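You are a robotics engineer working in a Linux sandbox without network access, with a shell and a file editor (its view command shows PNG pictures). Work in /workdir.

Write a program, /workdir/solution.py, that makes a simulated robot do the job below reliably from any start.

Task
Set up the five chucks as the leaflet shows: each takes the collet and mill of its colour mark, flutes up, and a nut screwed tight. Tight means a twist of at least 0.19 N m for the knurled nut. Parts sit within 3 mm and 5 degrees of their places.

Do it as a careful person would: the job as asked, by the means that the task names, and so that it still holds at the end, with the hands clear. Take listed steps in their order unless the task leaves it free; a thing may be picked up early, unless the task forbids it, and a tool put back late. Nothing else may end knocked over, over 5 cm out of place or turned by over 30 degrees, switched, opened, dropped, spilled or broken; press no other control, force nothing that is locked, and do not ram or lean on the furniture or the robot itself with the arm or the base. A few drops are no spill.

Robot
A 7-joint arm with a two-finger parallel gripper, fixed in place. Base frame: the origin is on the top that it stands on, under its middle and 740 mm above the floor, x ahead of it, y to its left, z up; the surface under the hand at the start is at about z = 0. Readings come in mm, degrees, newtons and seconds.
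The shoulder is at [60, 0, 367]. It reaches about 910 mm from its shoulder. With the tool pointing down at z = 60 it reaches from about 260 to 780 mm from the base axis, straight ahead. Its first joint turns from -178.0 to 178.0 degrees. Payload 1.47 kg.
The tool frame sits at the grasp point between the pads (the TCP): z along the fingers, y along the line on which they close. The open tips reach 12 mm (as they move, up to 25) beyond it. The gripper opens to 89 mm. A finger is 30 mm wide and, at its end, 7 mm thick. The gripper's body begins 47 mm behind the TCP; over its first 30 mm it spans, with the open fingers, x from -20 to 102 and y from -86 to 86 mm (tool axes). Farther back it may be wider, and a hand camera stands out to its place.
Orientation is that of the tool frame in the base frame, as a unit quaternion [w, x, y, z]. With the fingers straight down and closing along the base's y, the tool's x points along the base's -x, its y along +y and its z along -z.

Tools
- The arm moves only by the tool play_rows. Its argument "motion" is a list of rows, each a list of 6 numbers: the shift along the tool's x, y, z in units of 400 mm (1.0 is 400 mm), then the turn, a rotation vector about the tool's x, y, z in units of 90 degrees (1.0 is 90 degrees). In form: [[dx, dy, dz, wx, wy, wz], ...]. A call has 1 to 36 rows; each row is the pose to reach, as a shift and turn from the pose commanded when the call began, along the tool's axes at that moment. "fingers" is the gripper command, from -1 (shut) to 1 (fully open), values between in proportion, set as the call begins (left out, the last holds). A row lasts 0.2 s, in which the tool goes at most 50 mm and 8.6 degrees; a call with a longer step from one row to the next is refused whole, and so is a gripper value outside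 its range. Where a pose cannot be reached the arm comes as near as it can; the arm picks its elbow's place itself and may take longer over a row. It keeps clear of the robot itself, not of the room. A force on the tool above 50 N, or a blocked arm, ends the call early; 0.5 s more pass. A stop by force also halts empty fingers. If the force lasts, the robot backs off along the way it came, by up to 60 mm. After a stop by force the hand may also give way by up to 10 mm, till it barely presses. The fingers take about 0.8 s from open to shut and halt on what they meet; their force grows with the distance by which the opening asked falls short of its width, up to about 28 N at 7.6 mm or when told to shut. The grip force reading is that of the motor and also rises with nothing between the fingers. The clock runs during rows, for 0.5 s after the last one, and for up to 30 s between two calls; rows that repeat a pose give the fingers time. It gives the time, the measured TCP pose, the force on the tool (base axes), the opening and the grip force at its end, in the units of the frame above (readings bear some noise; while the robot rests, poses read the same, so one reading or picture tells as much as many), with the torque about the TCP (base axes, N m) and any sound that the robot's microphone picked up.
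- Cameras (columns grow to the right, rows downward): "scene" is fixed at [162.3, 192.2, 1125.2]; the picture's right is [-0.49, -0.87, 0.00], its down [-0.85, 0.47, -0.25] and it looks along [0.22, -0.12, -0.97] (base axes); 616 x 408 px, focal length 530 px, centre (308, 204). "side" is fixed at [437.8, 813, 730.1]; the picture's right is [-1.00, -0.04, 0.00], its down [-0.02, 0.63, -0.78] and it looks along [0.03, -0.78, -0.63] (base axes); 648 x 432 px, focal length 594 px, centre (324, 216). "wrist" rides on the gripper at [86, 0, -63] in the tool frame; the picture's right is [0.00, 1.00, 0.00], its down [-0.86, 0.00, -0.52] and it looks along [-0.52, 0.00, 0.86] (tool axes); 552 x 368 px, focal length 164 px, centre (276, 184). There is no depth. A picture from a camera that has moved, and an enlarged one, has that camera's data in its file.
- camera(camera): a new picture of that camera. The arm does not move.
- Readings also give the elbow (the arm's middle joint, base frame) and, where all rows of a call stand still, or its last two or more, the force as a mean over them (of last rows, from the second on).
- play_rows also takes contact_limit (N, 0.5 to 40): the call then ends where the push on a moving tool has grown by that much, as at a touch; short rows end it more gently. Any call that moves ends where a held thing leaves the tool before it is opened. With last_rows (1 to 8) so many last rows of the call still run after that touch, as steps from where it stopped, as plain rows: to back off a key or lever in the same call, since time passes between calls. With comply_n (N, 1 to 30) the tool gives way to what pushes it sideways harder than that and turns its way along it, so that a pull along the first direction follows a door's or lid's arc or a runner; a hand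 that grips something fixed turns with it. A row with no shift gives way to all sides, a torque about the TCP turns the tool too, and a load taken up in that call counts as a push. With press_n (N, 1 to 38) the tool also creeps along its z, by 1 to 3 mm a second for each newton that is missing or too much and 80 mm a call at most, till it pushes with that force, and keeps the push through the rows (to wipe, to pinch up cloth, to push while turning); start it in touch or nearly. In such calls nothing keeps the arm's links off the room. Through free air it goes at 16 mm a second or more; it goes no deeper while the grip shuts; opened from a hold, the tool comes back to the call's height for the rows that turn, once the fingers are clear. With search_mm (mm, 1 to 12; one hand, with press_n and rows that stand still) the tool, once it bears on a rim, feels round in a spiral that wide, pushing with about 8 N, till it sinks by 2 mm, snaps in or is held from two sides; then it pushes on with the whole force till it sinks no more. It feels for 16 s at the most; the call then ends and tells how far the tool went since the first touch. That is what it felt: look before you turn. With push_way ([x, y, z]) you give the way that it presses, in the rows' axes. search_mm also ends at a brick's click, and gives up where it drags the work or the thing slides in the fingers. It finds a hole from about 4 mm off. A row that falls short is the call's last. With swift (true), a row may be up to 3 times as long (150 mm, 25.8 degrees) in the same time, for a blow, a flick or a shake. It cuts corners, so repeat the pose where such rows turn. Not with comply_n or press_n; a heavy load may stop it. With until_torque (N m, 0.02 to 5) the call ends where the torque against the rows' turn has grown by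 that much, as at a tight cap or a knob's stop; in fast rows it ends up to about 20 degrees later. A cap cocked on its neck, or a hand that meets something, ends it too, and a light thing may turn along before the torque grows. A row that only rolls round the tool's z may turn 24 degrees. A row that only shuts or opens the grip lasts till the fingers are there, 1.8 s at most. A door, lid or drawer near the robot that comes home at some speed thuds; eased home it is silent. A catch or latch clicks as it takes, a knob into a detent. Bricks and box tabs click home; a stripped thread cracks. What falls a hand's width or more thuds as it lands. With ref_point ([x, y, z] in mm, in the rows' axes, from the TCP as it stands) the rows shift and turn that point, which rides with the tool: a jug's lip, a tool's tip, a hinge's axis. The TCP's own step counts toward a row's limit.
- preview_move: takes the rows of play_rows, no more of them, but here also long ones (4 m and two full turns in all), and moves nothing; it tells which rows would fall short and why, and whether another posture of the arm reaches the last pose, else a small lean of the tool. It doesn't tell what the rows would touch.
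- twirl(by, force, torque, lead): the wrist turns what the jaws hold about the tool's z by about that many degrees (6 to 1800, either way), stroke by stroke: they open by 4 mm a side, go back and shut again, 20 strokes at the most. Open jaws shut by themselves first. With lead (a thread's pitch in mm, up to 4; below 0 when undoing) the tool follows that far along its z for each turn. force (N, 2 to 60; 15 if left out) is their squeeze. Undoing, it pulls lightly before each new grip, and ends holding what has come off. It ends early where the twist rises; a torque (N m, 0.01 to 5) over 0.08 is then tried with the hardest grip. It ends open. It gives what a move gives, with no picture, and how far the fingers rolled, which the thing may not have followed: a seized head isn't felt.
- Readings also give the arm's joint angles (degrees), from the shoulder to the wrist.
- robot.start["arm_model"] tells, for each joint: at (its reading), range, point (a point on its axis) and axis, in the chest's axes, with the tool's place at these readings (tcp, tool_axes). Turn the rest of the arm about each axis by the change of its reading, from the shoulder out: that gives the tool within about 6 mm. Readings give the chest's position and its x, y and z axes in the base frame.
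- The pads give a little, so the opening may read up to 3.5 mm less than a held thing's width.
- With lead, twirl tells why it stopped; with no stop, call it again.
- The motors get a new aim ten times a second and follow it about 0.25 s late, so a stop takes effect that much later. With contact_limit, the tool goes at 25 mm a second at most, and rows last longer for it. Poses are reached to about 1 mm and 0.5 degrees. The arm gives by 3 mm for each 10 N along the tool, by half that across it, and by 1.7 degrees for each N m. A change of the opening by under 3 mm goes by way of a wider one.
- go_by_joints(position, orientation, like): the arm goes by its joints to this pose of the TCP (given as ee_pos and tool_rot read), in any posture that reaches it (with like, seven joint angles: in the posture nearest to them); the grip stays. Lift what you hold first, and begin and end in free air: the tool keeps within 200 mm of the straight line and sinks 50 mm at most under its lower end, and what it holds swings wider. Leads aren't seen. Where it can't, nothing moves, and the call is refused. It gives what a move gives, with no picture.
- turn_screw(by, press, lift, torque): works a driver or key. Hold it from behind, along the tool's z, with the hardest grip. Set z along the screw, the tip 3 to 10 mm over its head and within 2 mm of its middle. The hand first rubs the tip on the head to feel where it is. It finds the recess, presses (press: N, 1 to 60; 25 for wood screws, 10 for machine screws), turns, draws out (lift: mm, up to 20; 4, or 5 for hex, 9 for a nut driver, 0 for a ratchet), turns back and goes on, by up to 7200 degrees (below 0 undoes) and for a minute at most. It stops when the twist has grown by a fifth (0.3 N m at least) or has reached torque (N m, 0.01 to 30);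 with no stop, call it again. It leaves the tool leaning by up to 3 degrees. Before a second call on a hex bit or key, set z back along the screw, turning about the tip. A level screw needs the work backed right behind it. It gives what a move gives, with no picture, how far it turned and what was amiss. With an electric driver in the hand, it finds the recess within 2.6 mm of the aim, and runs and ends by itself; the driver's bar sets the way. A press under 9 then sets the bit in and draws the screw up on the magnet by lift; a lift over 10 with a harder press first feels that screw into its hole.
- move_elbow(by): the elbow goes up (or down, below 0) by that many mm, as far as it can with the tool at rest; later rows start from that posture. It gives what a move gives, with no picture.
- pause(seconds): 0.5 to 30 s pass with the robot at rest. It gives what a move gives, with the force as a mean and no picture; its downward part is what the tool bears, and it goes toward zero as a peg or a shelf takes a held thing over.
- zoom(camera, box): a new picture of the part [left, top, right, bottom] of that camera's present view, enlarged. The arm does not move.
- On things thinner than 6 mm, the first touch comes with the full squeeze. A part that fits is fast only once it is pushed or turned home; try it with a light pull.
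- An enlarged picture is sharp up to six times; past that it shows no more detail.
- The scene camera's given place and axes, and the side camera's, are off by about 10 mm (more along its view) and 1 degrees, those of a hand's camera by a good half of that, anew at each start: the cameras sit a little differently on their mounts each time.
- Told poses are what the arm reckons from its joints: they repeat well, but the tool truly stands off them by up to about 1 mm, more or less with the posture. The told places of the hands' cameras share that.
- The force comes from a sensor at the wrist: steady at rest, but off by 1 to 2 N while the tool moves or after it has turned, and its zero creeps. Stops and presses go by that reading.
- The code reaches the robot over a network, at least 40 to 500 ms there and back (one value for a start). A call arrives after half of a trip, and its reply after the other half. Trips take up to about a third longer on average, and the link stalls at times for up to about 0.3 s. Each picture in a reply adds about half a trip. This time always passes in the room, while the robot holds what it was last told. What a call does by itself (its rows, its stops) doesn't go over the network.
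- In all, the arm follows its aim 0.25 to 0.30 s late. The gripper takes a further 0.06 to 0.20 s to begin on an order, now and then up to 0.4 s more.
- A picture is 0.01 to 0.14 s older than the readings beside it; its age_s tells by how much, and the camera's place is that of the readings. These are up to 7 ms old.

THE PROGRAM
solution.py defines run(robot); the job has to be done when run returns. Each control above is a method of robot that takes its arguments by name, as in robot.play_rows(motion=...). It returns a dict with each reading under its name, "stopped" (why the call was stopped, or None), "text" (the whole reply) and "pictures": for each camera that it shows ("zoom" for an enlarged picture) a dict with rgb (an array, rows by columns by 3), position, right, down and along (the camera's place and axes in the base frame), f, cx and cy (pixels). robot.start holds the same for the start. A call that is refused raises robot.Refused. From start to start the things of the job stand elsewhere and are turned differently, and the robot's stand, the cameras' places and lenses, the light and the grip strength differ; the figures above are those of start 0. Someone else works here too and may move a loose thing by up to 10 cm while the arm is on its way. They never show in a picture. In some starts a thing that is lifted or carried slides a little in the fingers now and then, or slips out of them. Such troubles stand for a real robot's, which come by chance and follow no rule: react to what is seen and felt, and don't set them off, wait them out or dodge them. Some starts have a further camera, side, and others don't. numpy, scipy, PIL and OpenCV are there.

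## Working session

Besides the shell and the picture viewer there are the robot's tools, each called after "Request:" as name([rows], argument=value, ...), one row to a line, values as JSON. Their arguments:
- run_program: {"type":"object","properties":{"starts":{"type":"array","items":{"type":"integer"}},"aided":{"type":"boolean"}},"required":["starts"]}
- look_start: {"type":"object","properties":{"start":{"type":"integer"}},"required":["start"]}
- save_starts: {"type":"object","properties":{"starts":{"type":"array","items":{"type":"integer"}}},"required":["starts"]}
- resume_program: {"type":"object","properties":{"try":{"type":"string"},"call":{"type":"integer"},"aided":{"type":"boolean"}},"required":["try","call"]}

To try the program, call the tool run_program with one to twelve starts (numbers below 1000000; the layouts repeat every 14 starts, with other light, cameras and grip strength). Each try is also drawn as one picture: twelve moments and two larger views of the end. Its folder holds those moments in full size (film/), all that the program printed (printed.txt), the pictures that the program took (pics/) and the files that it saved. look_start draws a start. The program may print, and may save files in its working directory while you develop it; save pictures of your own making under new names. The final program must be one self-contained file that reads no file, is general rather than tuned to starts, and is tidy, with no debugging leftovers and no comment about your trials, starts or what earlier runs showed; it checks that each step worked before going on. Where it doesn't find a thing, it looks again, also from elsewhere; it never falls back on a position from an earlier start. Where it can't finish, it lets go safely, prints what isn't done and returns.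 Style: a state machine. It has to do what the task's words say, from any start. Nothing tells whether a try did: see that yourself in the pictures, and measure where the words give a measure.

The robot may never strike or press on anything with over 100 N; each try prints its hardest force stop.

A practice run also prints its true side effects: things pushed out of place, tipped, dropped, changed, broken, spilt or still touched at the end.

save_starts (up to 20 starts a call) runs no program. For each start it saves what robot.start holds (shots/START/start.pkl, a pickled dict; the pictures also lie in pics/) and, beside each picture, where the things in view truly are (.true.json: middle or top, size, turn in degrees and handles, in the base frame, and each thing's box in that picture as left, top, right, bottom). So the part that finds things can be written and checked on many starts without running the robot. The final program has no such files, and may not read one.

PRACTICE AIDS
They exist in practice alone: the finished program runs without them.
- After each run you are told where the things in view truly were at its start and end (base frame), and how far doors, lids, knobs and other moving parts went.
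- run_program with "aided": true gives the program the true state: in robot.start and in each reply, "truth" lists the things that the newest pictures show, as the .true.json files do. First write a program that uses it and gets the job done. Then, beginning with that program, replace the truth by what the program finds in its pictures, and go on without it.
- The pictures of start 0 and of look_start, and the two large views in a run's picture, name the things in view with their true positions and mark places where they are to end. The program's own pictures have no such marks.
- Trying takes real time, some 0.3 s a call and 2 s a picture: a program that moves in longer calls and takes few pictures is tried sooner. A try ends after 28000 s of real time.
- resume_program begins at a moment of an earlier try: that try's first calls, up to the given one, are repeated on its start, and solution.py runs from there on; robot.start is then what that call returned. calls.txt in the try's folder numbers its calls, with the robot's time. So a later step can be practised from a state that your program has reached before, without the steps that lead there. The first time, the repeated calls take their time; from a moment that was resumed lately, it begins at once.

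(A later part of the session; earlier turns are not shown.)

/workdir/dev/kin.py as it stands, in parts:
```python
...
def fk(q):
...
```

View /workdir/start0/pics/000_scene.png

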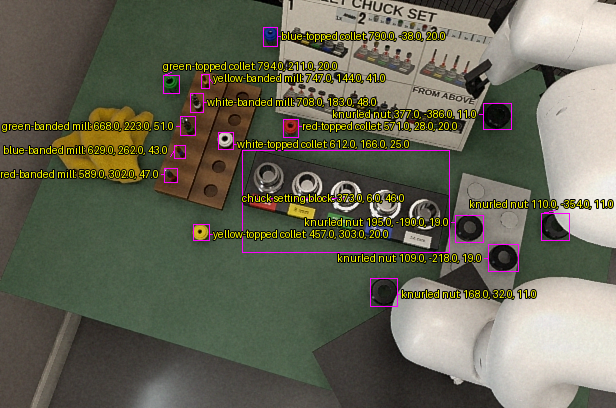

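```bash
cd /workdir; cat dev/tr.py dev/m.py dev/ml.py dev/mont.py; ls view | head -80; ls shots/1 shots/1/pics; python3 -c "
import json;print(json.dumps(json.load(open('shots/1/pics/000_scene.true.json')))[:1800])"
```

```text
import json,glob,numpy as np
def truth(s):
    T=[]
    for f in sorted(glob.glob(f'/workdir/shots/{s}/pics/*.true.json')):
        for t in json.load(open(f))['things']:
            if not any(u['name']==t['name'] and u['centre']==t['centre'] for u in T): T.append(t)
    return T
if __name__=='__main__':
    for s in range(20):
        T=truth(s)
        print('==',s,len(T))
        for kind in ('block','collet','mill','nut'):
            print('  ',kind,'; '.join(f"{t['name'][:1] if kind!='nut' else ''} {t['centre'][0]:.0f},{t['centre'][1]:.0f},{t['centre'][2]:.0f} r{np.hypot(t['centre'][0]-60,t['centre'][1]):.0f}"+(f" tilt{t['tilt']}" if t['tilt'] else '')+(f" yaw{t['yaw']}" if kind=='block' else '')+(f" d{t['size'][0]:.0f}x{t['size'][2]:.0f}" if kind=='mill' and s<4 else '') for t in T if kind in t['name']))
        o=[t['name'] for t in T if not any(k in t['name'] for k in ('block','collet','mill','nut'))]
        if o: print(o)
import sys,cv2
sys.path.insert(0,'/workdir/dev')
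from mont import mont
out=sys.argv[1]; cols=int(sys.argv[2])
ims=[]
for p in sys.argv[3:]:
    im=cv2.imread(p)
    cv2.putText(im,p.split('/')[-1][:-4],(3,12),cv2.FONT_HERSHEY_SIMPLEX,0.45,(255,0,255),1)
    ims.append(im)
cv2.imwrite('/workdir/view/'+out+'.png',mont(ims,cols))
import sys,cv2,pickle
sys.path.insert(0,'/workdir/dev')
from mont import mont
L=pickle.load(open(sys.argv[1]+'/log.pkl','rb'))
idx=eval(sys.argv[4]); ims=[]
for i in idx:
    if i>=len(L): break
    im=L[i]['pic']['rgb'][:,:,::-1].copy(); cv2.putText(im,str(i)+' '+str(L[i].get('tag','')),(3,14),0,0.5,(255,0,255),1); ims.append(im)
print(len(L))
cv2.imwrite('/workdir/view/'+sys.argv[2]+'.png',mont(ims,int(sys.argv[3])))
import pickle,cv2,numpy as np,sys
def mont(ims,cols,w=None,h=None):
    w=w or max(i.shape[1] for i in ims); h=h or max(i.shape[0] for i in ims)
    rows=(len(ims)+cols-1)//cols
    M=np.zeros((rows*h,cols*w,3),np.uint8)
    for k,i in enumerate(ims):
        i=i[:h,:w]
        M[(k//cols)*h:(k//cols)*h+i.shape[0],(k%cols)*w:(k%cols)*w+i.shape[1]]=i
    return M
if __name__=='__main__':
    for n,rg in enumerate([range(0,6),range(6,12),range(12,18)]):
        ims=[]
        for s in rg:
            d=pickle.load(open(f'shots/{s}/start.pkl','rb'))
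            ims.append(d['pictures']['scene']['rgb'][:,:,::-1])
        cv2.imwrite(f'view/sc{n}.png',mont(ims,2))
a.png
b.png
c.png
sc0.png
sc1.png
sc2.png
shots/1:
pics
start.pkl

shots/1/pics:
000_scene.json
000_scene.png
000_scene.true.json
000_side.json
000_side.png
000_side.true.json
000_wrist.json
000_wrist.png
000_wrist.true.json
{"time_s": 0.0, "things": [{"name": "chuck setting block", "centre": [359.0, -2.0, 46.0], "size": [420.0, 120.0, 92.0], "yaw": -136.0, "tilt": 0, "foot_top_z": [0.0, 92.0], "box": [242, 170, 365, 264]}, {"name": "red-topped collet", "centre": [519.0, 6.0, 20.0], "size": [32.0, 32.0, 40.0], "yaw": 179.0, "tilt": 0, "foot_top_z": [0.0, 40.0], "box": [347, 220, 357, 230]}, {"name": "red-banded mill", "centre": [589.0, 302.0, 47.0], "size": [12.0, 12.0, 83.0], "yaw": -135.0, "tilt": 0, "foot_top_z": [5.0, 88.0], "box": [383, 136, 390, 145]}, {"name": "yellow-topped collet", "centre": [578.0, 65.0, 20.0], "size": [32.0, 32.0, 40.0], "yaw": -160.0, "tilt": 0, "foot_top_z": [0.0, 40.0], "box": [367, 206, 377, 216]}, {"name": "yellow-banded mill", "centre": [747.0, 144.0, 41.0], "size": [8.0, 8.0, 72.0], "yaw": -135.0, "tilt": 0, "foot_top_z": [5.0, 77.0]}, {"name": "green-topped collet", "centre": [291.0, 75.0, 20.0], "size": [32.0, 32.0, 40.0], "yaw": 166.0, "tilt": 0, "foot_top_z": [0.0, 40.0], "box": [282, 188, 292, 198]}, {"name": "green-banded mill", "centre": [668.0, 223.0, 51.0], "size": [16.0, 16.0, 92.0], "yaw": -135.0, "tilt": 0, "foot_top_z": [5.0, 97.0], "box": [403, 162, 413, 172]}, {"name": "blue-topped collet", "centre": [831.0, 108.0, 20.0], "size": [32.0, 32.0, 40.0], "yaw": 60.0, "tilt": 0, "foot_top_z": [0.0, 40.0], "box": [443, 206, 455, 216]}, {"name": "blue-banded mill", "centre": [629.0, 262.0, 43.0], "size": [10.0, 10.0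, 76.0], "yaw": -135.0, "tilt": 0, "foot_top_z": [5.0, 81.0]}, {"name": "white-topped collet", "centre": [414.0, 292.0, 20.0], "size": [32.0, 32.0, 40.0], "yaw": 83.0, "tilt": 0, "foot_top_z": [0.0, 40.0], "box": [329, 133, 339, 144]}, {"name": "white-banded mill", "centre": [708.0, 183.0, 48.0], "size": [14.0, 14.0, 86.0], "yaw": -135.0,
```

```bash
cd /workdir && cat dev/e2.py; cat dev/e4.py; cat dev/meas.py
```

```text
def run(robot):
    a=A(robot); T={}
    t0=time.time()
    a.grip(-0.9)
    azs=[-90,-45,0,40]
    if a.p[1]>0: azs=azs[::-1]
    for az in azs:
        q=planar(az,450,420,20)
        try: r=a.goq(q)
        except robot.Refused as e: print('refused',e); continue
        print(q,a.q,r['time'],r['stopped'],round(time.time()-t0,1))
        a.cam('wrist'); a.log[-1]['truth']=a.truth
        a.zoom('wrist',[138,40,414,224])
    print(r['text'])
    a.goq(planar(100,300,600,20))
    a.cam('scene');a.log[-1]['truth']=a.truth
    for b in ([0,0,308,204],[308,0,616,204],[0,204,308,408],[308,204,616,408]): a.zoom('scene',b)
    print(round(time.time()-t0,1),time.strftime('%X'))
    a.save()
def run(robot):
    a=A(robot); R=down(180+45)
    C=np.array([514.6,170.4])
    a.move(a.p+[0,0,100])
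    a.goq(planar(20,450,380,0))
    a.goq(bestq([434,334,150],R,a.q))
    show('down',a.move([434,334,28+24.5],R,step=25,fingers=fing(50)))
    show('grip',a.grip(-1))
    show('lift',a.move([434,334,180],R,step=25))
    show('over',a.move([*C,160],R,step=25)); tru(a,'red-top')
    a.zoom('wrist',[184,160,368,283])
    show('in',a.move([*C,93+24.5],R,contact_limit=6)); tru(a,'red-top')
    show('open',a.grip(fing(45))); tru(a,'red-top')
    a.move([*C,140],R); a.grip(fing(14))
    show('push',a.move([*C,115],R,contact_limit=15)); c=tru(a,'red-top')
    a.move([*C,200],R)
    R=down(180+45+90)
    a.move([624,337,150],R,fingers=fing(40))
    show('down',a.move([624,337,60+25],R,step=20))
    show('grip',a.grip(-1))
    show('lift',a.move([624,337,200],R,step=20));tru(a,'red-band')
    a.move([*c[:2],190],R,step=25);tru(a,'red-band')
    a.zoom('wrist',[184,160,368,283])
    show('in',a.move([*c[:2],135],R,contact_limit=5));tru(a,'red-band')
    a.zoom('wrist',[184,160,368,283])
    show('search',a.up(robot.play_rows(motion=[[0]*6]*5,press_n=10,search_mm=4)));tru(a,'red-band')
    a.zat('side',[*C,110],5)
    show('open',a.grip(fing(40))); tru(a,'red-band')
    a.move([*C,250],R)
    R=down(180+45)
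    a.move([275,100,200],R,fingers=fing(70))
    show('down',a.move([275,100,6+22],R,step=25))
    show('grip',a.grip(-1))
    show('lift',a.move([275,100,200],R,step=25))
    a.move([*c[:2],190],R,step=25);tru(a,'nut',a.p)
    a.zoom('wrist',[184,160,368,283])
    a.move([*c[:2],140],R,step=15)
    show('in',a.move([*c[:2],100],R,contact_limit=6));tru(a,'nut',a.p)
    a.zoom('wrist',[184,160,368,283]);a.zat('side',[*C,110],5)
    t=time.time()
    show('twirl',a.up(robot.twirl(by=1500,lead=1.5,torque=0.3)));tru(a,'nut',a.p); print(time.time()-t)
    a.zoom('wrist',[184,160,368,283]);a.zat('side',[*C,110],5)
    a.move([*C,250]);a.zat('side',[*C,110],5)
    a.save()
from ba import *
from scipy.ndimage import map_coordinates, gaussian_filter
L=pickle.load(open('/workdir/runs/005_start2/log.pkl','rb')); X=np.load('/workdir/runs/005_start2/x.npy')
def cam(i,x=None):
    c=dict(L[i]['pic']); o,R=camRT(c,X if x is None else x); c.update(position=o,right=R[:,0],down=R[:,1],along=R[:,2],cx=c['cx']-.5,cy=c['cy']-.5); return c
def tri(*obs):
    A=np.zeros((3,3));b=np.zeros(3)
    for i,u,v in obs:
        o,d=rays(L[i]['pic'],X,np.array([[u,v]],float)); M=np.eye(3)-np.outer(d[0],d[0]); A+=M;b+=M@o
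    return np.linalg.solve(A,b)
def onz(i,u,v,z):
    o,d=rays(L[i]['pic'],X,np.array([[u,v]],float)); return o+d[0]*(z-o[2])/d[0,2]
def ortho(i,x0,x1,y0,y1,z,k):
    xs=np.arange(x0,x1,1/k);ys=np.arange(y1,y0,-1/k); G=np.stack([*np.meshgrid(xs,ys),np.full((len(ys),len(xs)),z)],-1)
    u=proj(cam(i),G).astype(np.float32); return cv2.remap(L[i]['pic']['rgb'][:,:,::-1],u[...,0],u[...,1],cv2.INTER_LINEAR)
def circ(c,r,n=60,a0=0,a1=360):
    a=np.radians(np.linspace(a0,a1,n)); return np.asarray(c,float)+r*np.c_[np.cos(a),np.sin(a),0*a]
def seg(a,b,n=12): return np.linspace(a,b,n+4)[2:-2]
def fit(model,p,ws=(8,5,3,2),camx=False):
    """model(p)-> list of (view, points)"""
    p=np.array(p,float)
    for w in ws:
        O=[]
        for i,P in model(p):
            c=cam(i,p[-6:] if camx else None); u=proj(c,P); t=np.gradient(u,axis=0); n=np.c_[t[:,1],-t[:,0]]; n/=np.linalg.norm(n,axis=1,keepdims=True)
            s=np.arange(-w,w+.01,.1); q=u[:,None]+s[None,:,None]*n[:,None]
            im=gaussian_filter(c['rgb'].astype(float),(.8,.8,0))
            v=np.stack([map_coordinates(im[...,k],[q[...,1],q[...,0]],order=3,mode='nearest') for k in range(3)],-1)
            g=np.linalg.norm(np.gradient(v,axis=1),axis=-1); k=g.argmax(1)
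            ok=(k>2)&(k<len(s)-3)&(g.max(1)>.25)&(u[:,0]>w)&(u[:,0]<551-w)&(u[:,1]>w)&(u[:,1]<367-w)
            O.append((u+s[k][:,None]*n,n,ok))
        def res(p): return np.concatenate([((proj(cam(i,p[-6:] if camx else None),P)-e)*n).sum(1)[ok] for (i,P),(e,n,ok) in zip(model(p),O)])
        r=least_squares(res,p,loss='cauchy',f_scale=.5); p=r.x
    print(len(r.fun),np.median(np.abs(r.fun)).round(2),p); return p
```

```bash
cd /workdir && python3 dev/tr.py | head -72 | cut -c1-220
```

```text
== 0 16
   block c 373,6,46 r313 yaw-133.0
   collet r 571,28,20 r512; y 457,303,20 r499; g 794,211,20 r764; b 790,-38,20 r731; w 612,166,25 r576
   mill r 589,302,47 r609 d12x83; y 747,144,41 r702 d8x72; g 668,223,51 r648 d16x92; b 629,262,43 r626 d10x76; w 708,183,48 r673 d14x86
   nut  168,32,11 r113;  109,-218,19 r223;  195,-190,19 r233;  110,-354,11 r358;  377,-386,11 r499
== 1 16
   block c 359,-2,46 r299 yaw-136.0
   collet r 519,6,20 r459; y 578,65,20 r522; g 291,75,20 r243; b 831,108,20 r779; w 414,292,20 r459
   mill r 589,302,47 r609 d12x83; y 747,144,41 r702 d8x72; g 668,223,51 r648 d16x92; b 629,262,43 r626 d10x76; w 708,183,48 r673 d14x86
   nut  138,-152,19 r171;  111,-239,19 r244;  305,-278,16 r371 tilt11;  48,-369,11 r369;  363,-396,11 r499
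== 2 16
   block c 370,-245,46 r395 yaw180.0
   collet r 501,-361,20 r570; y 430,-351,20 r510; g 507,-78,20 r454; b 514,-139,20 r475; w 731,-81,20 r676
   mill r 716,-217,47 r691 d12x83; y 745,-439,41 r814 d8x72; g 731,-328,51 r747 d16x92; b 724,-272,43 r718 d10x76; w 738,-383,48 r779 d14x86
   nut  266,-112,11 r234;  10,-248,19 r253;  109,-247,19 r252;  -102,-290,11 r332;  87,-429,15 r430 tilt11
== 3 16
   block c 298,133,46 r273 yaw-51.0
   collet r 777,188,20 r741; y 365,297,20 r426; g 500,124,20 r457; b 817,-52,20 r759; w 803,34,20 r744
   mill r 571,304,47 r595 d12x83; y 738,154,41 r695 d8x72; g 654,229,51 r637 d16x92; b 613,267,43 r614 d10x76; w 696,192,48 r664 d14x86
   nut  176,-18,11 r117;  189,-350,19 r373 tilt1;  200,-205,19 r248;  265,-84,11 r222;  313,-190,11 r316
== 4 16
   block c 400,64,46 r346 yaw-136.0
   collet r 517,0,20 r457; y 534,448,20 r652; g 789,20,20 r729; b 624,102,20 r573; w 849,263,20 r832
   mill r 624,337,47 r657; y 783,179,41 r745; g 704,258,51 r694; b 664,298,43 r674; w 743,219,48 r717
   nut  175,-105,19 r156;  188,70,11 r146;  369,-294,11 r427;  399,-96,11 r352;  272,-322,16 r386 tilt12
== 5 16
   block c 348,27,46 r289 yaw46.0
   collet r 451,-46,20 r394; y 297,215,20 r320; g 868,123,20 r817; b 460,324,20 r515; w 627,151,25 r587
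   mill r 595,285,47 r606; y 764,137,41 r717; g 680,211,51 r655; b 638,248,43 r629; w 722,174,48 r684
   nut  138,-152,19 r171;  111,-239,19 r244;  248,156,11 r244;  135,-433,11 r439;  368,-410,11 r513
== 6 16
   block c 388,61,46 r334 yaw-134.0
   collet r 617,144,20 r575; y 360,256,20 r394; g 776,62,20 r719; b 517,374,20 r591; w 866,100,20 r812
   mill r 624,337,47 r657; y 783,179,41 r745; g 704,258,51 r694; b 664,298,43 r674; w 743,219,48 r717
   nut  364,-127,11 r329;  107,-199,19 r204;  187,-334,17 r357 tilt14;  369,-304,11 r433;  250,-246,19 r311
== 7 16
   block c 400,53,46 r344 yaw-135.0
   collet r 434,334,20 r501; y 390,213,20 r393; g 467,-48,20 r410; b 597,78,20 r543; w 827,269,20 r813
   mill r 624,337,47 r657; y 783,179,41 r745; g 704,258,51 r694; b 664,298,43 r674; w 743,219,48 r717
   nut  174,-113,19 r161;  407,-321,11 r473;  275,100,11 r237;  44,-297,11 r297;  279,-305,18 r375 tilt16
== 8 16
   block c 243,-340,46 r386 yaw-85.0
   collet r 357,-354,20 r462; y 112,-296,20 r301; b 108,-148,20 r156; w 482,115,20 r437
   mill r 193,16,47 r134; y 417,32,41 r358; g 305,24,51 r246; b 249,20,43 r190; w 361,28,48 r302
   nut  190,-614,19 r628;  410,-615,16 r708 tilt12;  275,-616,19 r652;  224,-746,16 r764 tilt11;  400,-727,16 r803 tilt11
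['leaflet']
== 9 16
   block c 351,28,46 r292 yaw-136.0
   collet r 538,44,20 r480; y 473,327,20 r527; g 474,-21,20 r415; b 770,13,20 r710; w 761,225,20 r736
   mill r 589,302,47 r609; y 747,144,41 r702; g 668,223,51 r648; b 629,262,43 r626; w 708,183,48 r673
   nut  138,-152,19 r171;  73,-395,11 r395;  198,-212,19 r253;  332,-158,11 r315;  329,-371,11 r458
== 10 16
   block c 344,36,46 r286 yaw-122.0
   collet r 770,8,20 r710; y 532,245,25 r532; g 572,206,25 r552; b 790,233,20 r766; w 507,314,20 r546
   mill r 589,302,47 r609; y 747,144,41 r702; g 668,223,51 r648; b 629,262,43 r626; w 708,183,48 r673
   nut  110,-167,19 r174;  92,-255,19 r257;  198,-287,19 r318;  132,-408,11 r414;  302,-386,11 r456
== 11 16
   block c 337,21,46 r278 yaw-132.0
   collet r 529,61,20 r473; y 789,255,20 r772; g 414,-59,20 r359; b 324,196,20 r329; w 415,285,20 r455
   mill r 589,302,47 r609; y 747,144,41 r702; g 668,223,51 r648; b 629,262,43 r626; w 708,183,48 r673
   nut  138,-152,19 r171;  353,-381,11 r481;  361,-140,11 r332;  205,-451,11 r474;  219,-302,19 r341
== 12 16
   block c 399,71,46 r346 yaw-137.0
   collet r 828,16,20 r768; y 597,118,20 r550; g 325,156,20 r308; b 785,54,20 r727; w 552,389,20 r627
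   mill r 621,351,47 r662; y 785,199,41 r752; g 703,275,51 r699; b 662,313,43 r679; w 744,237,48 r724
   nut  218,72,11 r174;  131,-213,19 r225;  355,-135,11 r324;  385,-349,11 r477;  258,-418,11 r463
== 13 16
   block c 370,-195,46 r366 yaw180.0
   collet r 528,-313,20 r563; y 476,-22,20 r417; g 295,-297,20 r379; b 724,32,20 r665; w 650,-540,20 r800
   mill r 730,-153,47 r687; y 730,-377,41 r769; g 730,-265,51 r721; b 730,-209,43 r702; w 730,-321,48 r743
   nut  98,-175,19 r179;  15,-212,19 r217;  92,-260,19 r262;  -130,-306,11 r360;  23,-384,17 r386 tilt14
== 14 16
```

View /workdir/view/sc0.png

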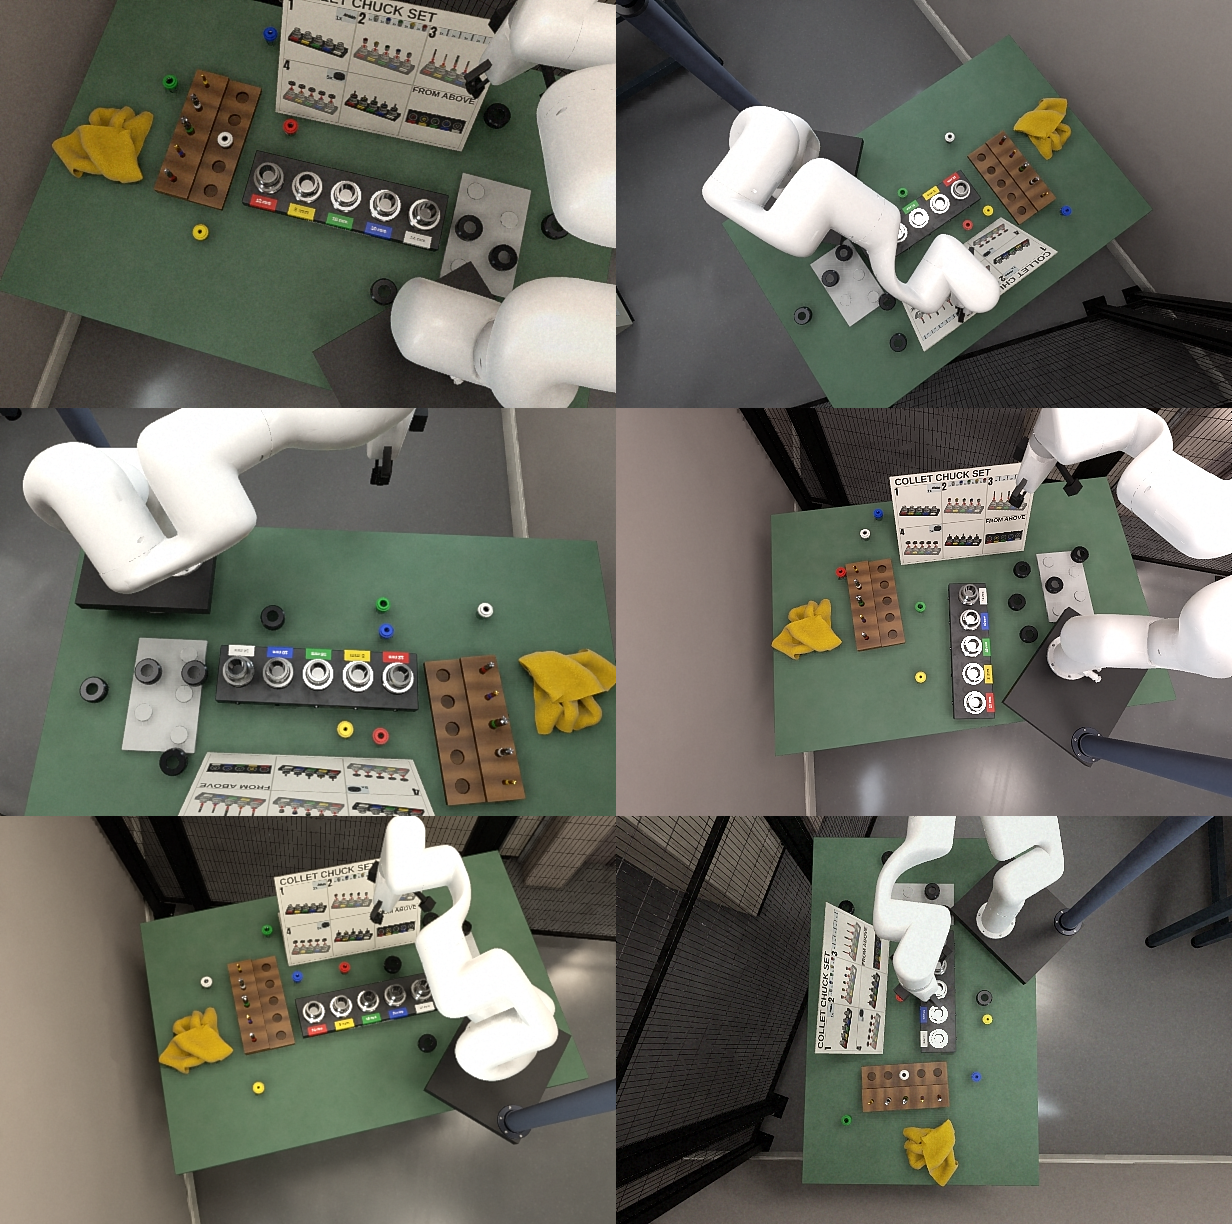

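View /workdir/view/sc1.png

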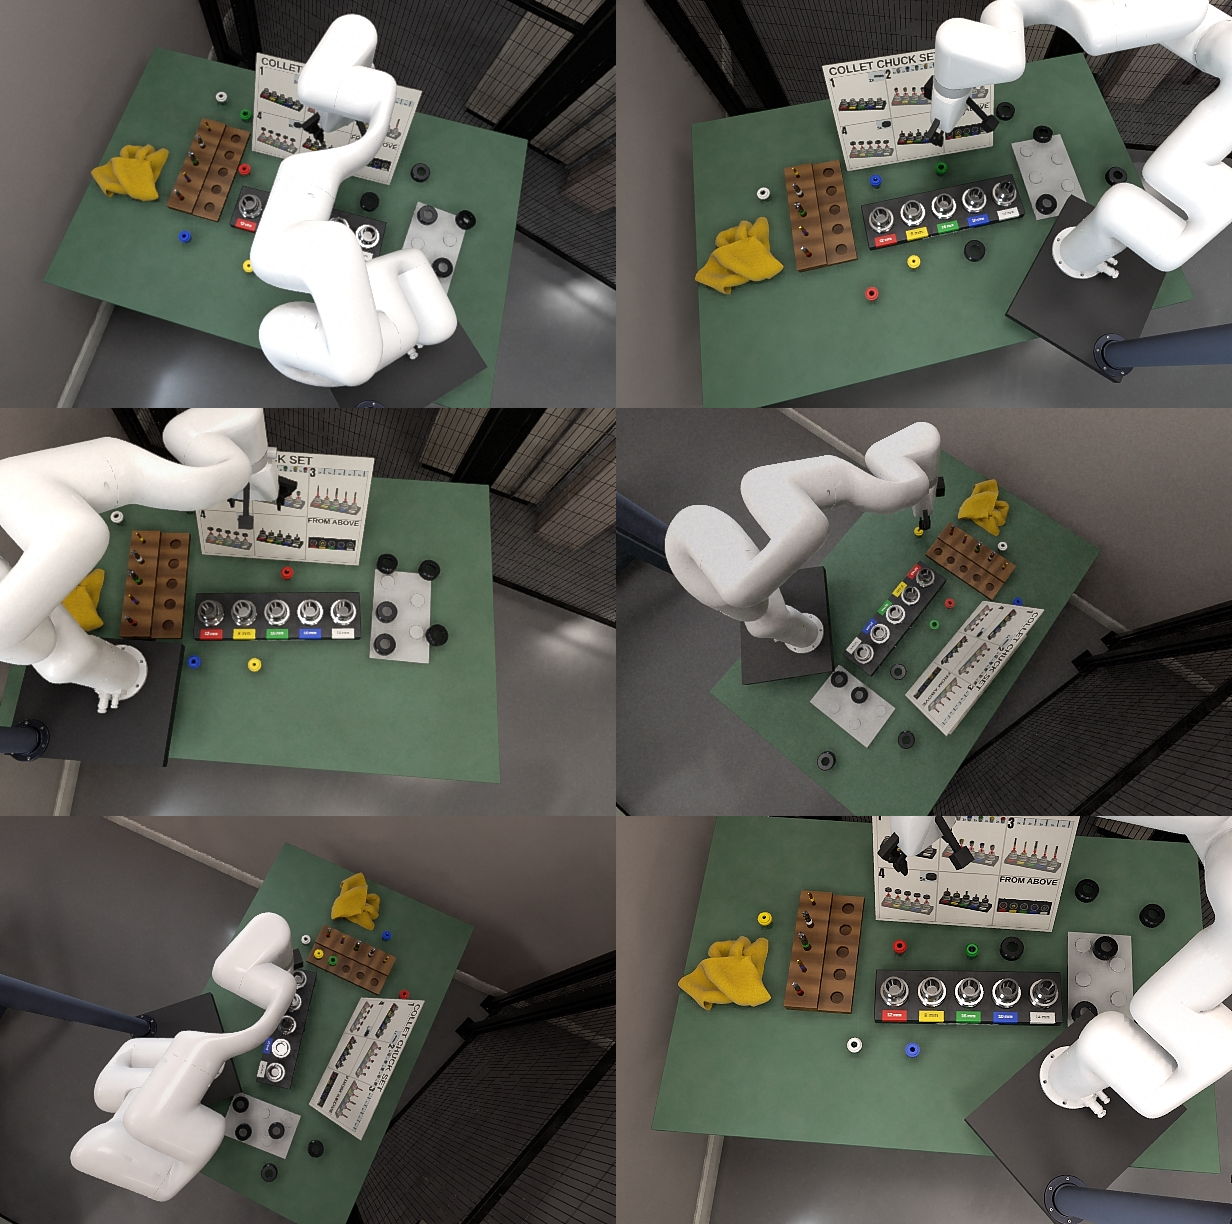

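View /workdir/view/sc2.png

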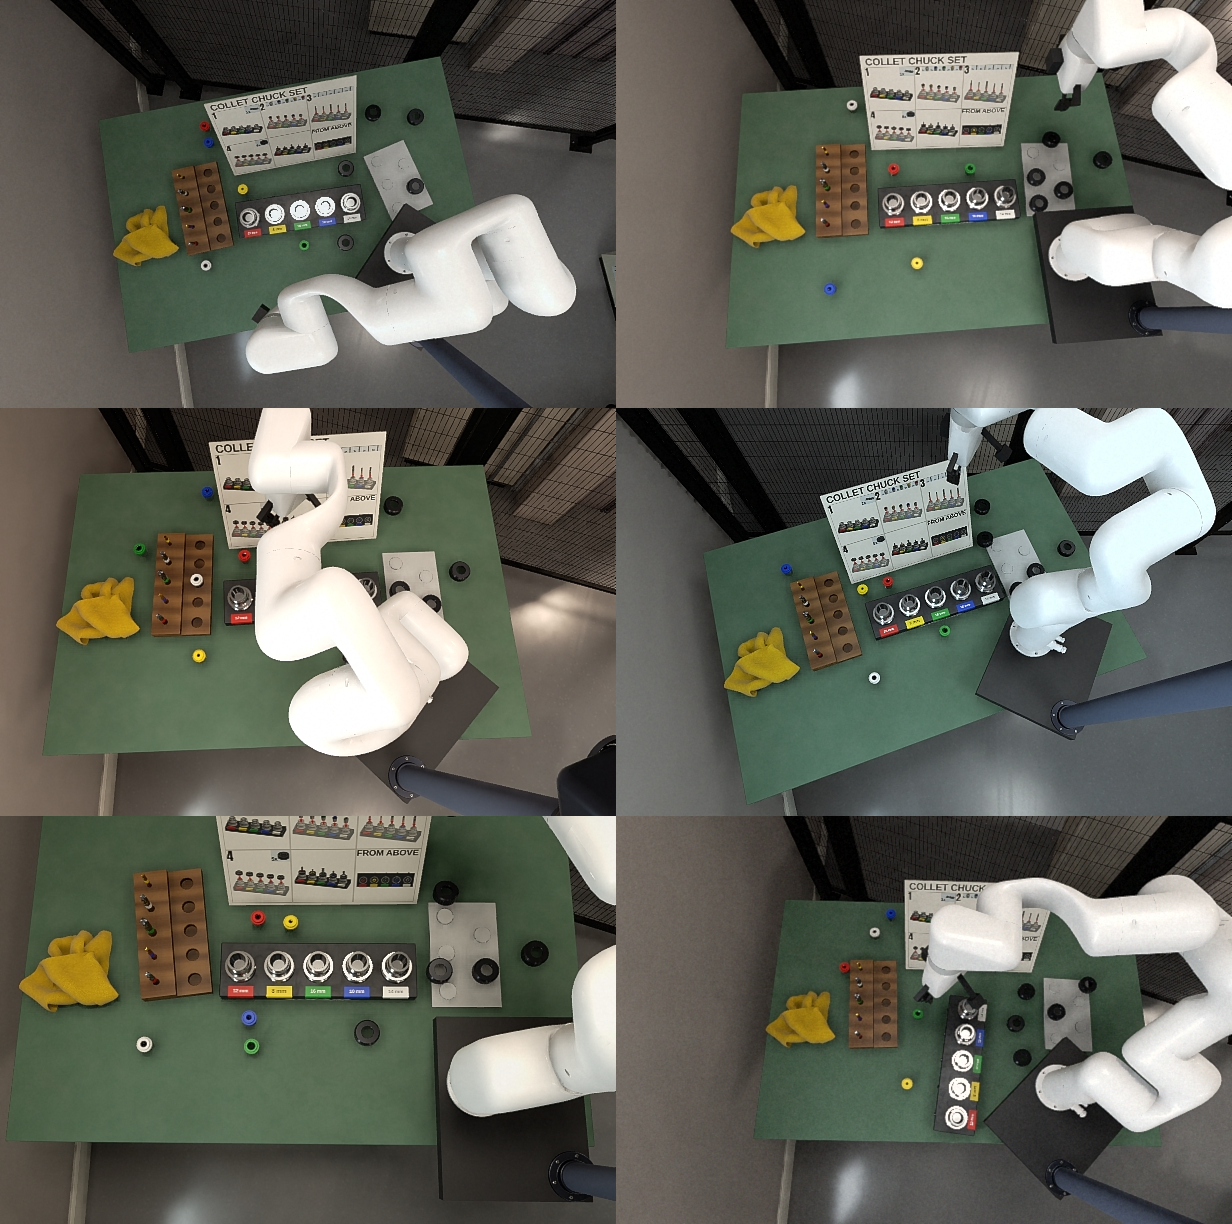

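```bash
cd /workdir && ls runs/004_start0 runs/004_start0/pics runs/004_start8/pics runs/004_start12/pics| head -90; python3 dev/m.py a 3 runs/004_start0/pics/00[1-6]*.png runs/004_start12/pics/00[1-6]*.png
```

```text
runs/004_start0:
calls.txt
film
film.png
pics
printed.txt
solution.py

runs/004_start0/pics:
000_scene.json
000_scene.png
000_side.json
000_side.png
000_wrist.json
000_wrist.png
004_wrist.json
004_wrist.png
005_zoom.json
005_zoom.png
007_wrist.json
007_wrist.png
008_zoom.json
008_zoom.png
011_wrist.json
011_wrist.png
012_zoom.json
012_zoom.png
014_wrist.json
014_wrist.png
015_zoom.json
015_zoom.png

runs/004_start12/pics:
000_scene.json
000_scene.png
000_side.json
000_side.png
000_wrist.json
000_wrist.png
004_wrist.json
004_wrist.png
005_zoom.json
005_zoom.png
007_wrist.json
007_wrist.png
008_zoom.json
008_zoom.png
011_wrist.json
011_wrist.png
012_zoom.json
012_zoom.png
014_wrist.json
014_wrist.png
015_zoom.json
015_zoom.png

runs/004_start8/pics:
000_scene.json
000_scene.png
000_side.json
000_side.png
000_wrist.json
000_wrist.png
004_wrist.json
004_wrist.png
005_zoom.json
005_zoom.png
007_wrist.json
007_wrist.png
008_zoom.json
008_zoom.png
011_wrist.json
011_wrist.png
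012_zoom.json
012_zoom.png
014_wrist.json
014_wrist.png
015_zoom.json
015_zoom.png
```

View /workdir/view/a.png

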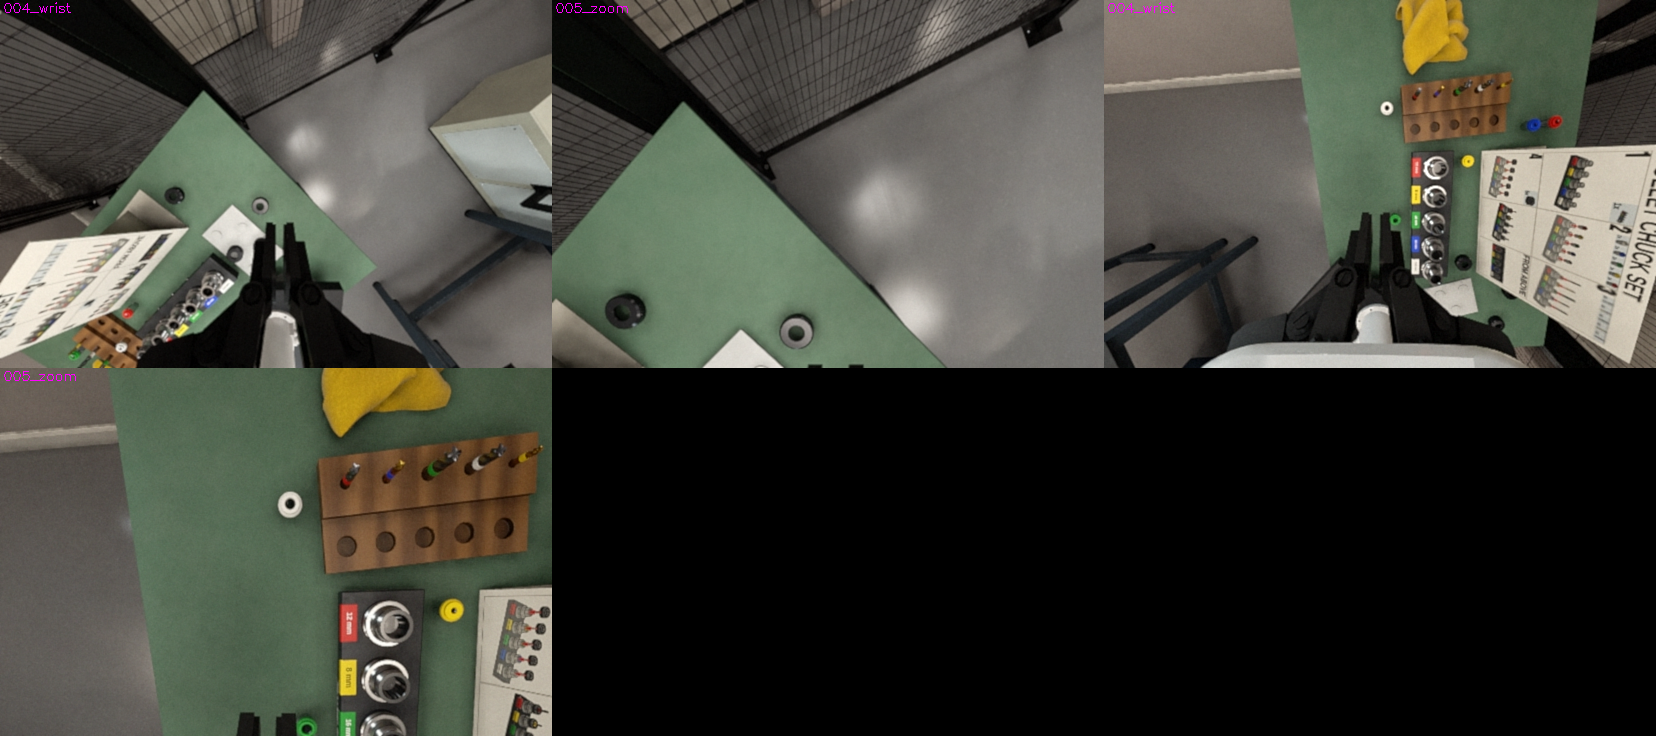

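```bash
cd /workdir/dev && cat ba.py; cat e3.py; cat e5.py; python3 - <<'E'
import pickle,numpy as np
from base import *
from kin import *
np.set_printoptions(precision=2)
L=pickle.load(open('../runs/005_start2/log.pkl','rb'))
last=None
for i,l in enumerate(L):
    if last is not None and np.allclose(last,l['p']): continue
    last=l['p']; c=l['pic']; p,R=fk(l['q'])[6]
    Rc=np.c_[c['right'],c['down'],c['along']]
    M=np.c_[[0,1,0],[-.8558,0,-.5174],[-.5174,0,.8558]]
    print(i,l['p'],'cam-in-tool',l['R'].T@(c['position']-l['p'])-[86,0,-63.4],'base',c['position']-l['p']-l['R']@[86,0,-63.4],'fk-ee',p-l['p'],'rot',np.degrees(Rot.from_matrix(l['R'].T@Rc@M.T).as_rotvec()),np.degrees(Rot.from_matrix(R.T@Rc@M.T).as_rotvec()))
print({k:v for k,v in L[0]['pic'].items() if k!='rgb'})
E
```

```text
import sys; sys.path.insert(0,'/workdir/dev')
from kin import *; from base import *
import cv2
from scipy.optimize import least_squares
np.set_printoptions(precision=2,suppress=True,linewidth=170)
def camRT(c,x):
    R=np.stack([c['right'],c['down'],c['along']],1); U,_,V=np.linalg.svd(R); R=U@V
    return c['position']+R@x[:3], R@rv(x[3:6])
def rays(c,x,uv):
    o,R=camRT(c,x); f=c['f']*(1+(x[6] if len(x)>6 else 0)); n=np.c_[(uv[:,0]+.5-c['cx'])/f,(uv[:,1]+.5-c['cy'])/f]
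    if len(x)>7: n=n*(1+x[7]*(n**2).sum(1,keepdims=True))
    d=np.c_[n,np.ones(len(n))]@R.T
    return o,d/np.linalg.norm(d,axis=1,keepdims=True)
def calib(L,nx=6):
    W=[l['pic'] for l in L if l['cam']=='wrist']
    sift=cv2.SIFT_create(contrastThreshold=0.02,enable_precise_upscale=True); F=[]
    for c in W:
        k,d=sift.detectAndCompute(cv2.cvtColor(c['rgb'],cv2.COLOR_RGB2GRAY),None); F.append((np.array([p.pt for p in k]),d))
    M=[]
    bf=cv2.BFMatcher()
    def err(x,i,j,a,b):
        o1,d1=rays(W[i],x,a);o2,d2=rays(W[j],x,b); t=o2-o1; t/=np.linalg.norm(t)
        n1=np.cross(t,d1);n2=np.cross(t,d2); e=(n1*d2).sum(1)
        return e/np.sqrt((n1**2).sum(1)/W[j]['f']**2+(n2**2).sum(1)/W[i]['f']**2)
    for i in range(len(W)):
        for j in range(i):
            if np.linalg.norm(W[i]['position']-W[j]['position'])<30: continue
            m=[p[0] for p in bf.knnMatch(F[i][1],F[j][1],k=2) if p[0].distance<0.7*p[1].distance]
            if len(m)<5: continue
            a=F[i][0][[k.queryIdx for k in m]];b=F[j][0][[k.trainIdx for k in m]]
            ok=np.abs(err(np.zeros(6),i,j,a,b))<15
            if ok.sum()>4: M.append((i,j,a[ok],b[ok]))
    x=np.zeros(nx)
    for sc in (3,1,.4):
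        r=least_squares(lambda x:np.concatenate([err(x,*m) for m in M]),x,loss='cauchy',f_scale=sc); x=r.x
    print(len(r.fun),np.median(np.abs(r.fun)),x[:6],x[6:]*100)
    return x
if __name__=='__main__':
    L=pickle.load(open(sys.argv[1]+'/log.pkl','rb'))
    for l in L[:12:2]:
        c=l['pic']; print(l['R'].T@(c['position']-l['p']),(l['R'].T@c['along']).round(4).tolist(),c['f'],c['cx'],c['cy'],c['age_s'])
    calib(L,8); x=calib(L); np.save(sys.argv[1]+'/x.npy',x)
def run(robot):
    a=A(robot)
    def look(T,dist,yaw,tilt,ks,roll=0):
        p,R=lookpose(T,dist,yaw,tilt,roll)
        try: r=a.goq(bestq(p,R,a.q))
        except Exception as e: print('refused',T,e); return
        if r['stopped']: print(r['stopped'])
        for k in ks:
            if k==1: a.cam('wrist')
            else: a.zat('wrist',T,k)
    B=[370,-230,50]
    look(B,360,-30,20,[1,2])
    look(B,300,-90,15,[1,2])
    look(B,300,-90,45,[2,5])
    look(B,330,90,-10,[2])
    look(B,330,0,45,[2])
    look([450,-245,80],200,-90,15,[2,5])
    look([514,-139,30],230,-10,60,[1,5])
    look([514,-139,30],200,-10,20,[5])
    look([700,-328,40],330,-30,50,[2.5])
    look([716,-240,50],230,-10,70,[3])
    look([735,-380,50],280,-20,60,[3])
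    look([680,-280,40],280,-90,30,[2])
    a.move(a.p+[-100,100,80])
    look([266,-112,11],230,-60,45,[1,4])
    look([266,-112,11],230,-30,0,[1,4])
    look([200,-50,50],350,-30,0,[1])
    look([70,-250,11],380,-90,5,[1,2])
    look([87,-400,11],280,-90,40,[1,3])
    a.move(a.p+[0,0,150])
    a.goq(planar(-45,400,380,0))
    a.goq(planar(0,500,250,0))
    a.move([600,-50,120])
    for f in (1,0.2,-0.3,-0.75):
        a.grip(f); a.zoom('wrist',[138,184,414,368])
    a.cam('scene');a.cam('side')
    a.save()
def run(robot):
    a=A(robot); rng=np.random.RandomState(int(a.p[0]*10)); a.grip(fing(66)); out=[]
    a.move(a.p+[0,0,60]); home=planar(15,400,330,0); a.goq(home)
    while len(out)<22:
        yaw=rng.uniform(-70,70); tilt=rng.uniform(-45,5); flip=rng.rand()<.25
        R=rv([0,0,yaw])@rv([0,-tilt,0])@down(0 if flip else 180)
        p=np.array([rng.uniform(160,260),rng.uniform(0,120),rng.choice([45,45,115])])
        Q=ik(p,R,np.arange(-150,150,3.)).reshape(-1,7); Q=Q[((Q>LO+12)&(Q<HI-12)).all(1)]
        Q=Q[(fk(Q)[2][0][:,2]>480)&(np.abs(Q[:,2])<110)]
        if not len(Q): continue
        q=Q[rng.randint(len(Q))]; d=selfrep(q,66)[0][0]; H=place(fk(q)[6],hand(66))
        if not 25<d<40 or (H[:,2]-hand(66)[:,3]).min()<12 or H[:,1].min()<-50: continue
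        try:
            r=a.goq(q)
        except robot.Refused as e:
            out.append(('ref',q,str(e))); print('ref',selfrep(q,66)[:2],str(e)[:30]); continue
        if r['stopped']: print(r['stopped'])
        q0=a.q; p0=a.p; v=np.array([60,0,p[2]])-p; v*=50/np.linalg.norm(v)
        r=a.move(p+v,R,step=5); msg=r.get('out of reach, approached as far as the arm can')
        a.up(robot.pause(seconds=.5))
        out.append(('lim',a.q,msg,q0,p+v,R))
        a.move(p0,R)
        try: a.goq(home)
        except robot.Refused: pass
    pickle.dump(out,open('lim.pkl','wb'))
0 [ 318.2 -200.9  320.8] cam-in-tool [-1.1  -1.07 -0.43] base [-0.49  1.52  0.03] fk-ee [ 0.18 -0.01 -0.01] rot [0.04 0.14 0.04] [-0.    0.1   0.01]
2 [ 369.7 -189.9  265.2] cam-in-tool [-0.77  0.61 -0.18] base [-0.61  0.79 -0.03] fk-ee [ 0.41  0.26 -0.16] rot [0.08 0.03 0.02] [0.08 0.01 0.05]
4 [369.4 -86.9 216.2] cam-in-tool [-0.33  0.45 -0.85] base [-0.45  0.83  0.37] fk-ee [ 0.37  0.31 -0.15] rot [-0.02  0.04  0.02] [-0.02  0.02  0.  ]
6 [ 369.7 -160.7  288.2] cam-in-tool [ 1.63 -0.21 -0.27] base [-0.21  1.65 -0.01] fk-ee [ 0.19  0.4  -0.13] rot [ 0.01 -0.08  0.02] [-0.05  0.    0.03]
7 [ 214.9 -230.1  243.5] cam-in-tool [-0.02 -1.1  -0.33] base [-0.25  1.1   0.21] fk-ee [-0.4  -0.57  0.3 ] rot [0.06 0.03 0.03] [ 0.13  0.02 -0.04]
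8 [ 450.5 -195.8  195.4] cam-in-tool [-0.67  0.51 -0.24] base [-0.5   0.71  0.06] fk-ee [-0.55 -0.49  0.1 ] rot [ 0.03 -0.01 -0.13] [ 0.09  0.02 -0.07]
10 [ 456.  -128.9  141.4] cam-in-tool [-0.54 -0.86 -0.12] base [-0.39  0.94 -0.08] fk-ee [-0.17 -0.05 -0.05] rot [0.05 0.07 0.1 ] [0.02 0.04 0.03]
11 [ 551.8 -242.2  219.3] cam-in-tool [-0.05 -1.03 -1.59] base [-0.57  1.51  0.99] fk-ee [ 0.06  0.16 -0.07] rot [-0.18  0.2   0.02] [-0.13  0.19  0.07]
12 [ 578.  -219.1  106.4] cam-in-tool [ 0.4  -0.76 -0.6 ] base [-0.25  0.84  0.57] fk-ee [-0.2  -0.43  0.17] rot [ 0.06  0.06 -0.03] [0.03 0.09 0.04]
13 [ 576.9 -322.5  158. ] cam-in-tool [ 0.12 -0.86 -0.88] base [-0.36  1.05  0.54] fk-ee [-0.06 -0.1  -0.3 ] rot [-0.01  0.07 -0.02] [-0.01  0.06 -0.01]
14 [ 679.2 -188.4  218. ] cam-in-tool [-0.78 -0.15 -0.28] base [ 0.15  0.81 -0.15] fk-ee [-0.14 -0.13 -0.71] rot [ 0.03 -0.05 -0.1 ] [ 0.11  0.02 -0.  ]
15 [ 259.4 -108.4  163.1] cam-in-tool [-0.64 -0.73 -0.37] base [-0.19  0.96  0.37] fk-ee [ 0.13 -0.11  0.12] rot [ 0.07  0.06 -0.06] [-0.04  0.05 -0.04]
17 [229.1 -66.5 315.1] cam-in-tool [-0.7  -0.73  0.  ] base [-0.25  0.98 -0.  ] fk-ee [ 0.33 -0.28  0.35] rot [ 0.03 -0.05  0.02] [-0.   -0.14 -0.02]
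18 [  69.9 -268.1  307.4] cam-in-tool [-0.89  0.35 -0.33] base [-0.34  0.91  0.25] fk-ee [-0.13  0.09 -0.22] rot [ 0.05  0.03 -0.1 ] [ 0.05  0.12 -0.06]
20 [  87.3 -278.7  169.9] cam-in-tool [-0.42  0.98 -0.41] base [-0.98  0.59  0.04] fk-ee [ 0.3   0.25 -0.19] rot [ 0.15  0.07 -0.  ] [-0.    0.08  0.07]
22 [598.4 -51.1 119.8] cam-in-tool [-0.5  -1.37  0.1 ] base [-0.5   1.37 -0.1 ] fk-ee [-0.06  0.31  0.19] rot [ 0.04  0.05 -0.05] [-0.01  0.06  0.02]
23 [598.5 -51.1 119.7] cam-in-tool [-0.5  -1.37 -0.  ] base [-0.5   1.37  0.  ] fk-ee [-0.6   0.35 -0.65] rot [ 0.04  0.05 -0.05] [-0.02  0.15  0.02]
24 [598.5 -51.  119.7] cam-in-tool [-0.5  -1.27  0.1 ] base [-0.5   1.27 -0.1 ] fk-ee [-0.6   0.25 -0.65] rot [ 0.04  0.05 -0.05] [-0.02  0.15  0.01]
{'position': array([ 369.1, -229. ,  409.7]), 'right': array([-0.5 , -0.87, -0.  ]), 'down': array([-0.85,  0.49,  0.19]), 'along': array([-0.17,  0.1 , -0.98]), 'f': 163.9, 'cx': 276.0, 'cy': 184.0, 'age_s': 0.049}
```

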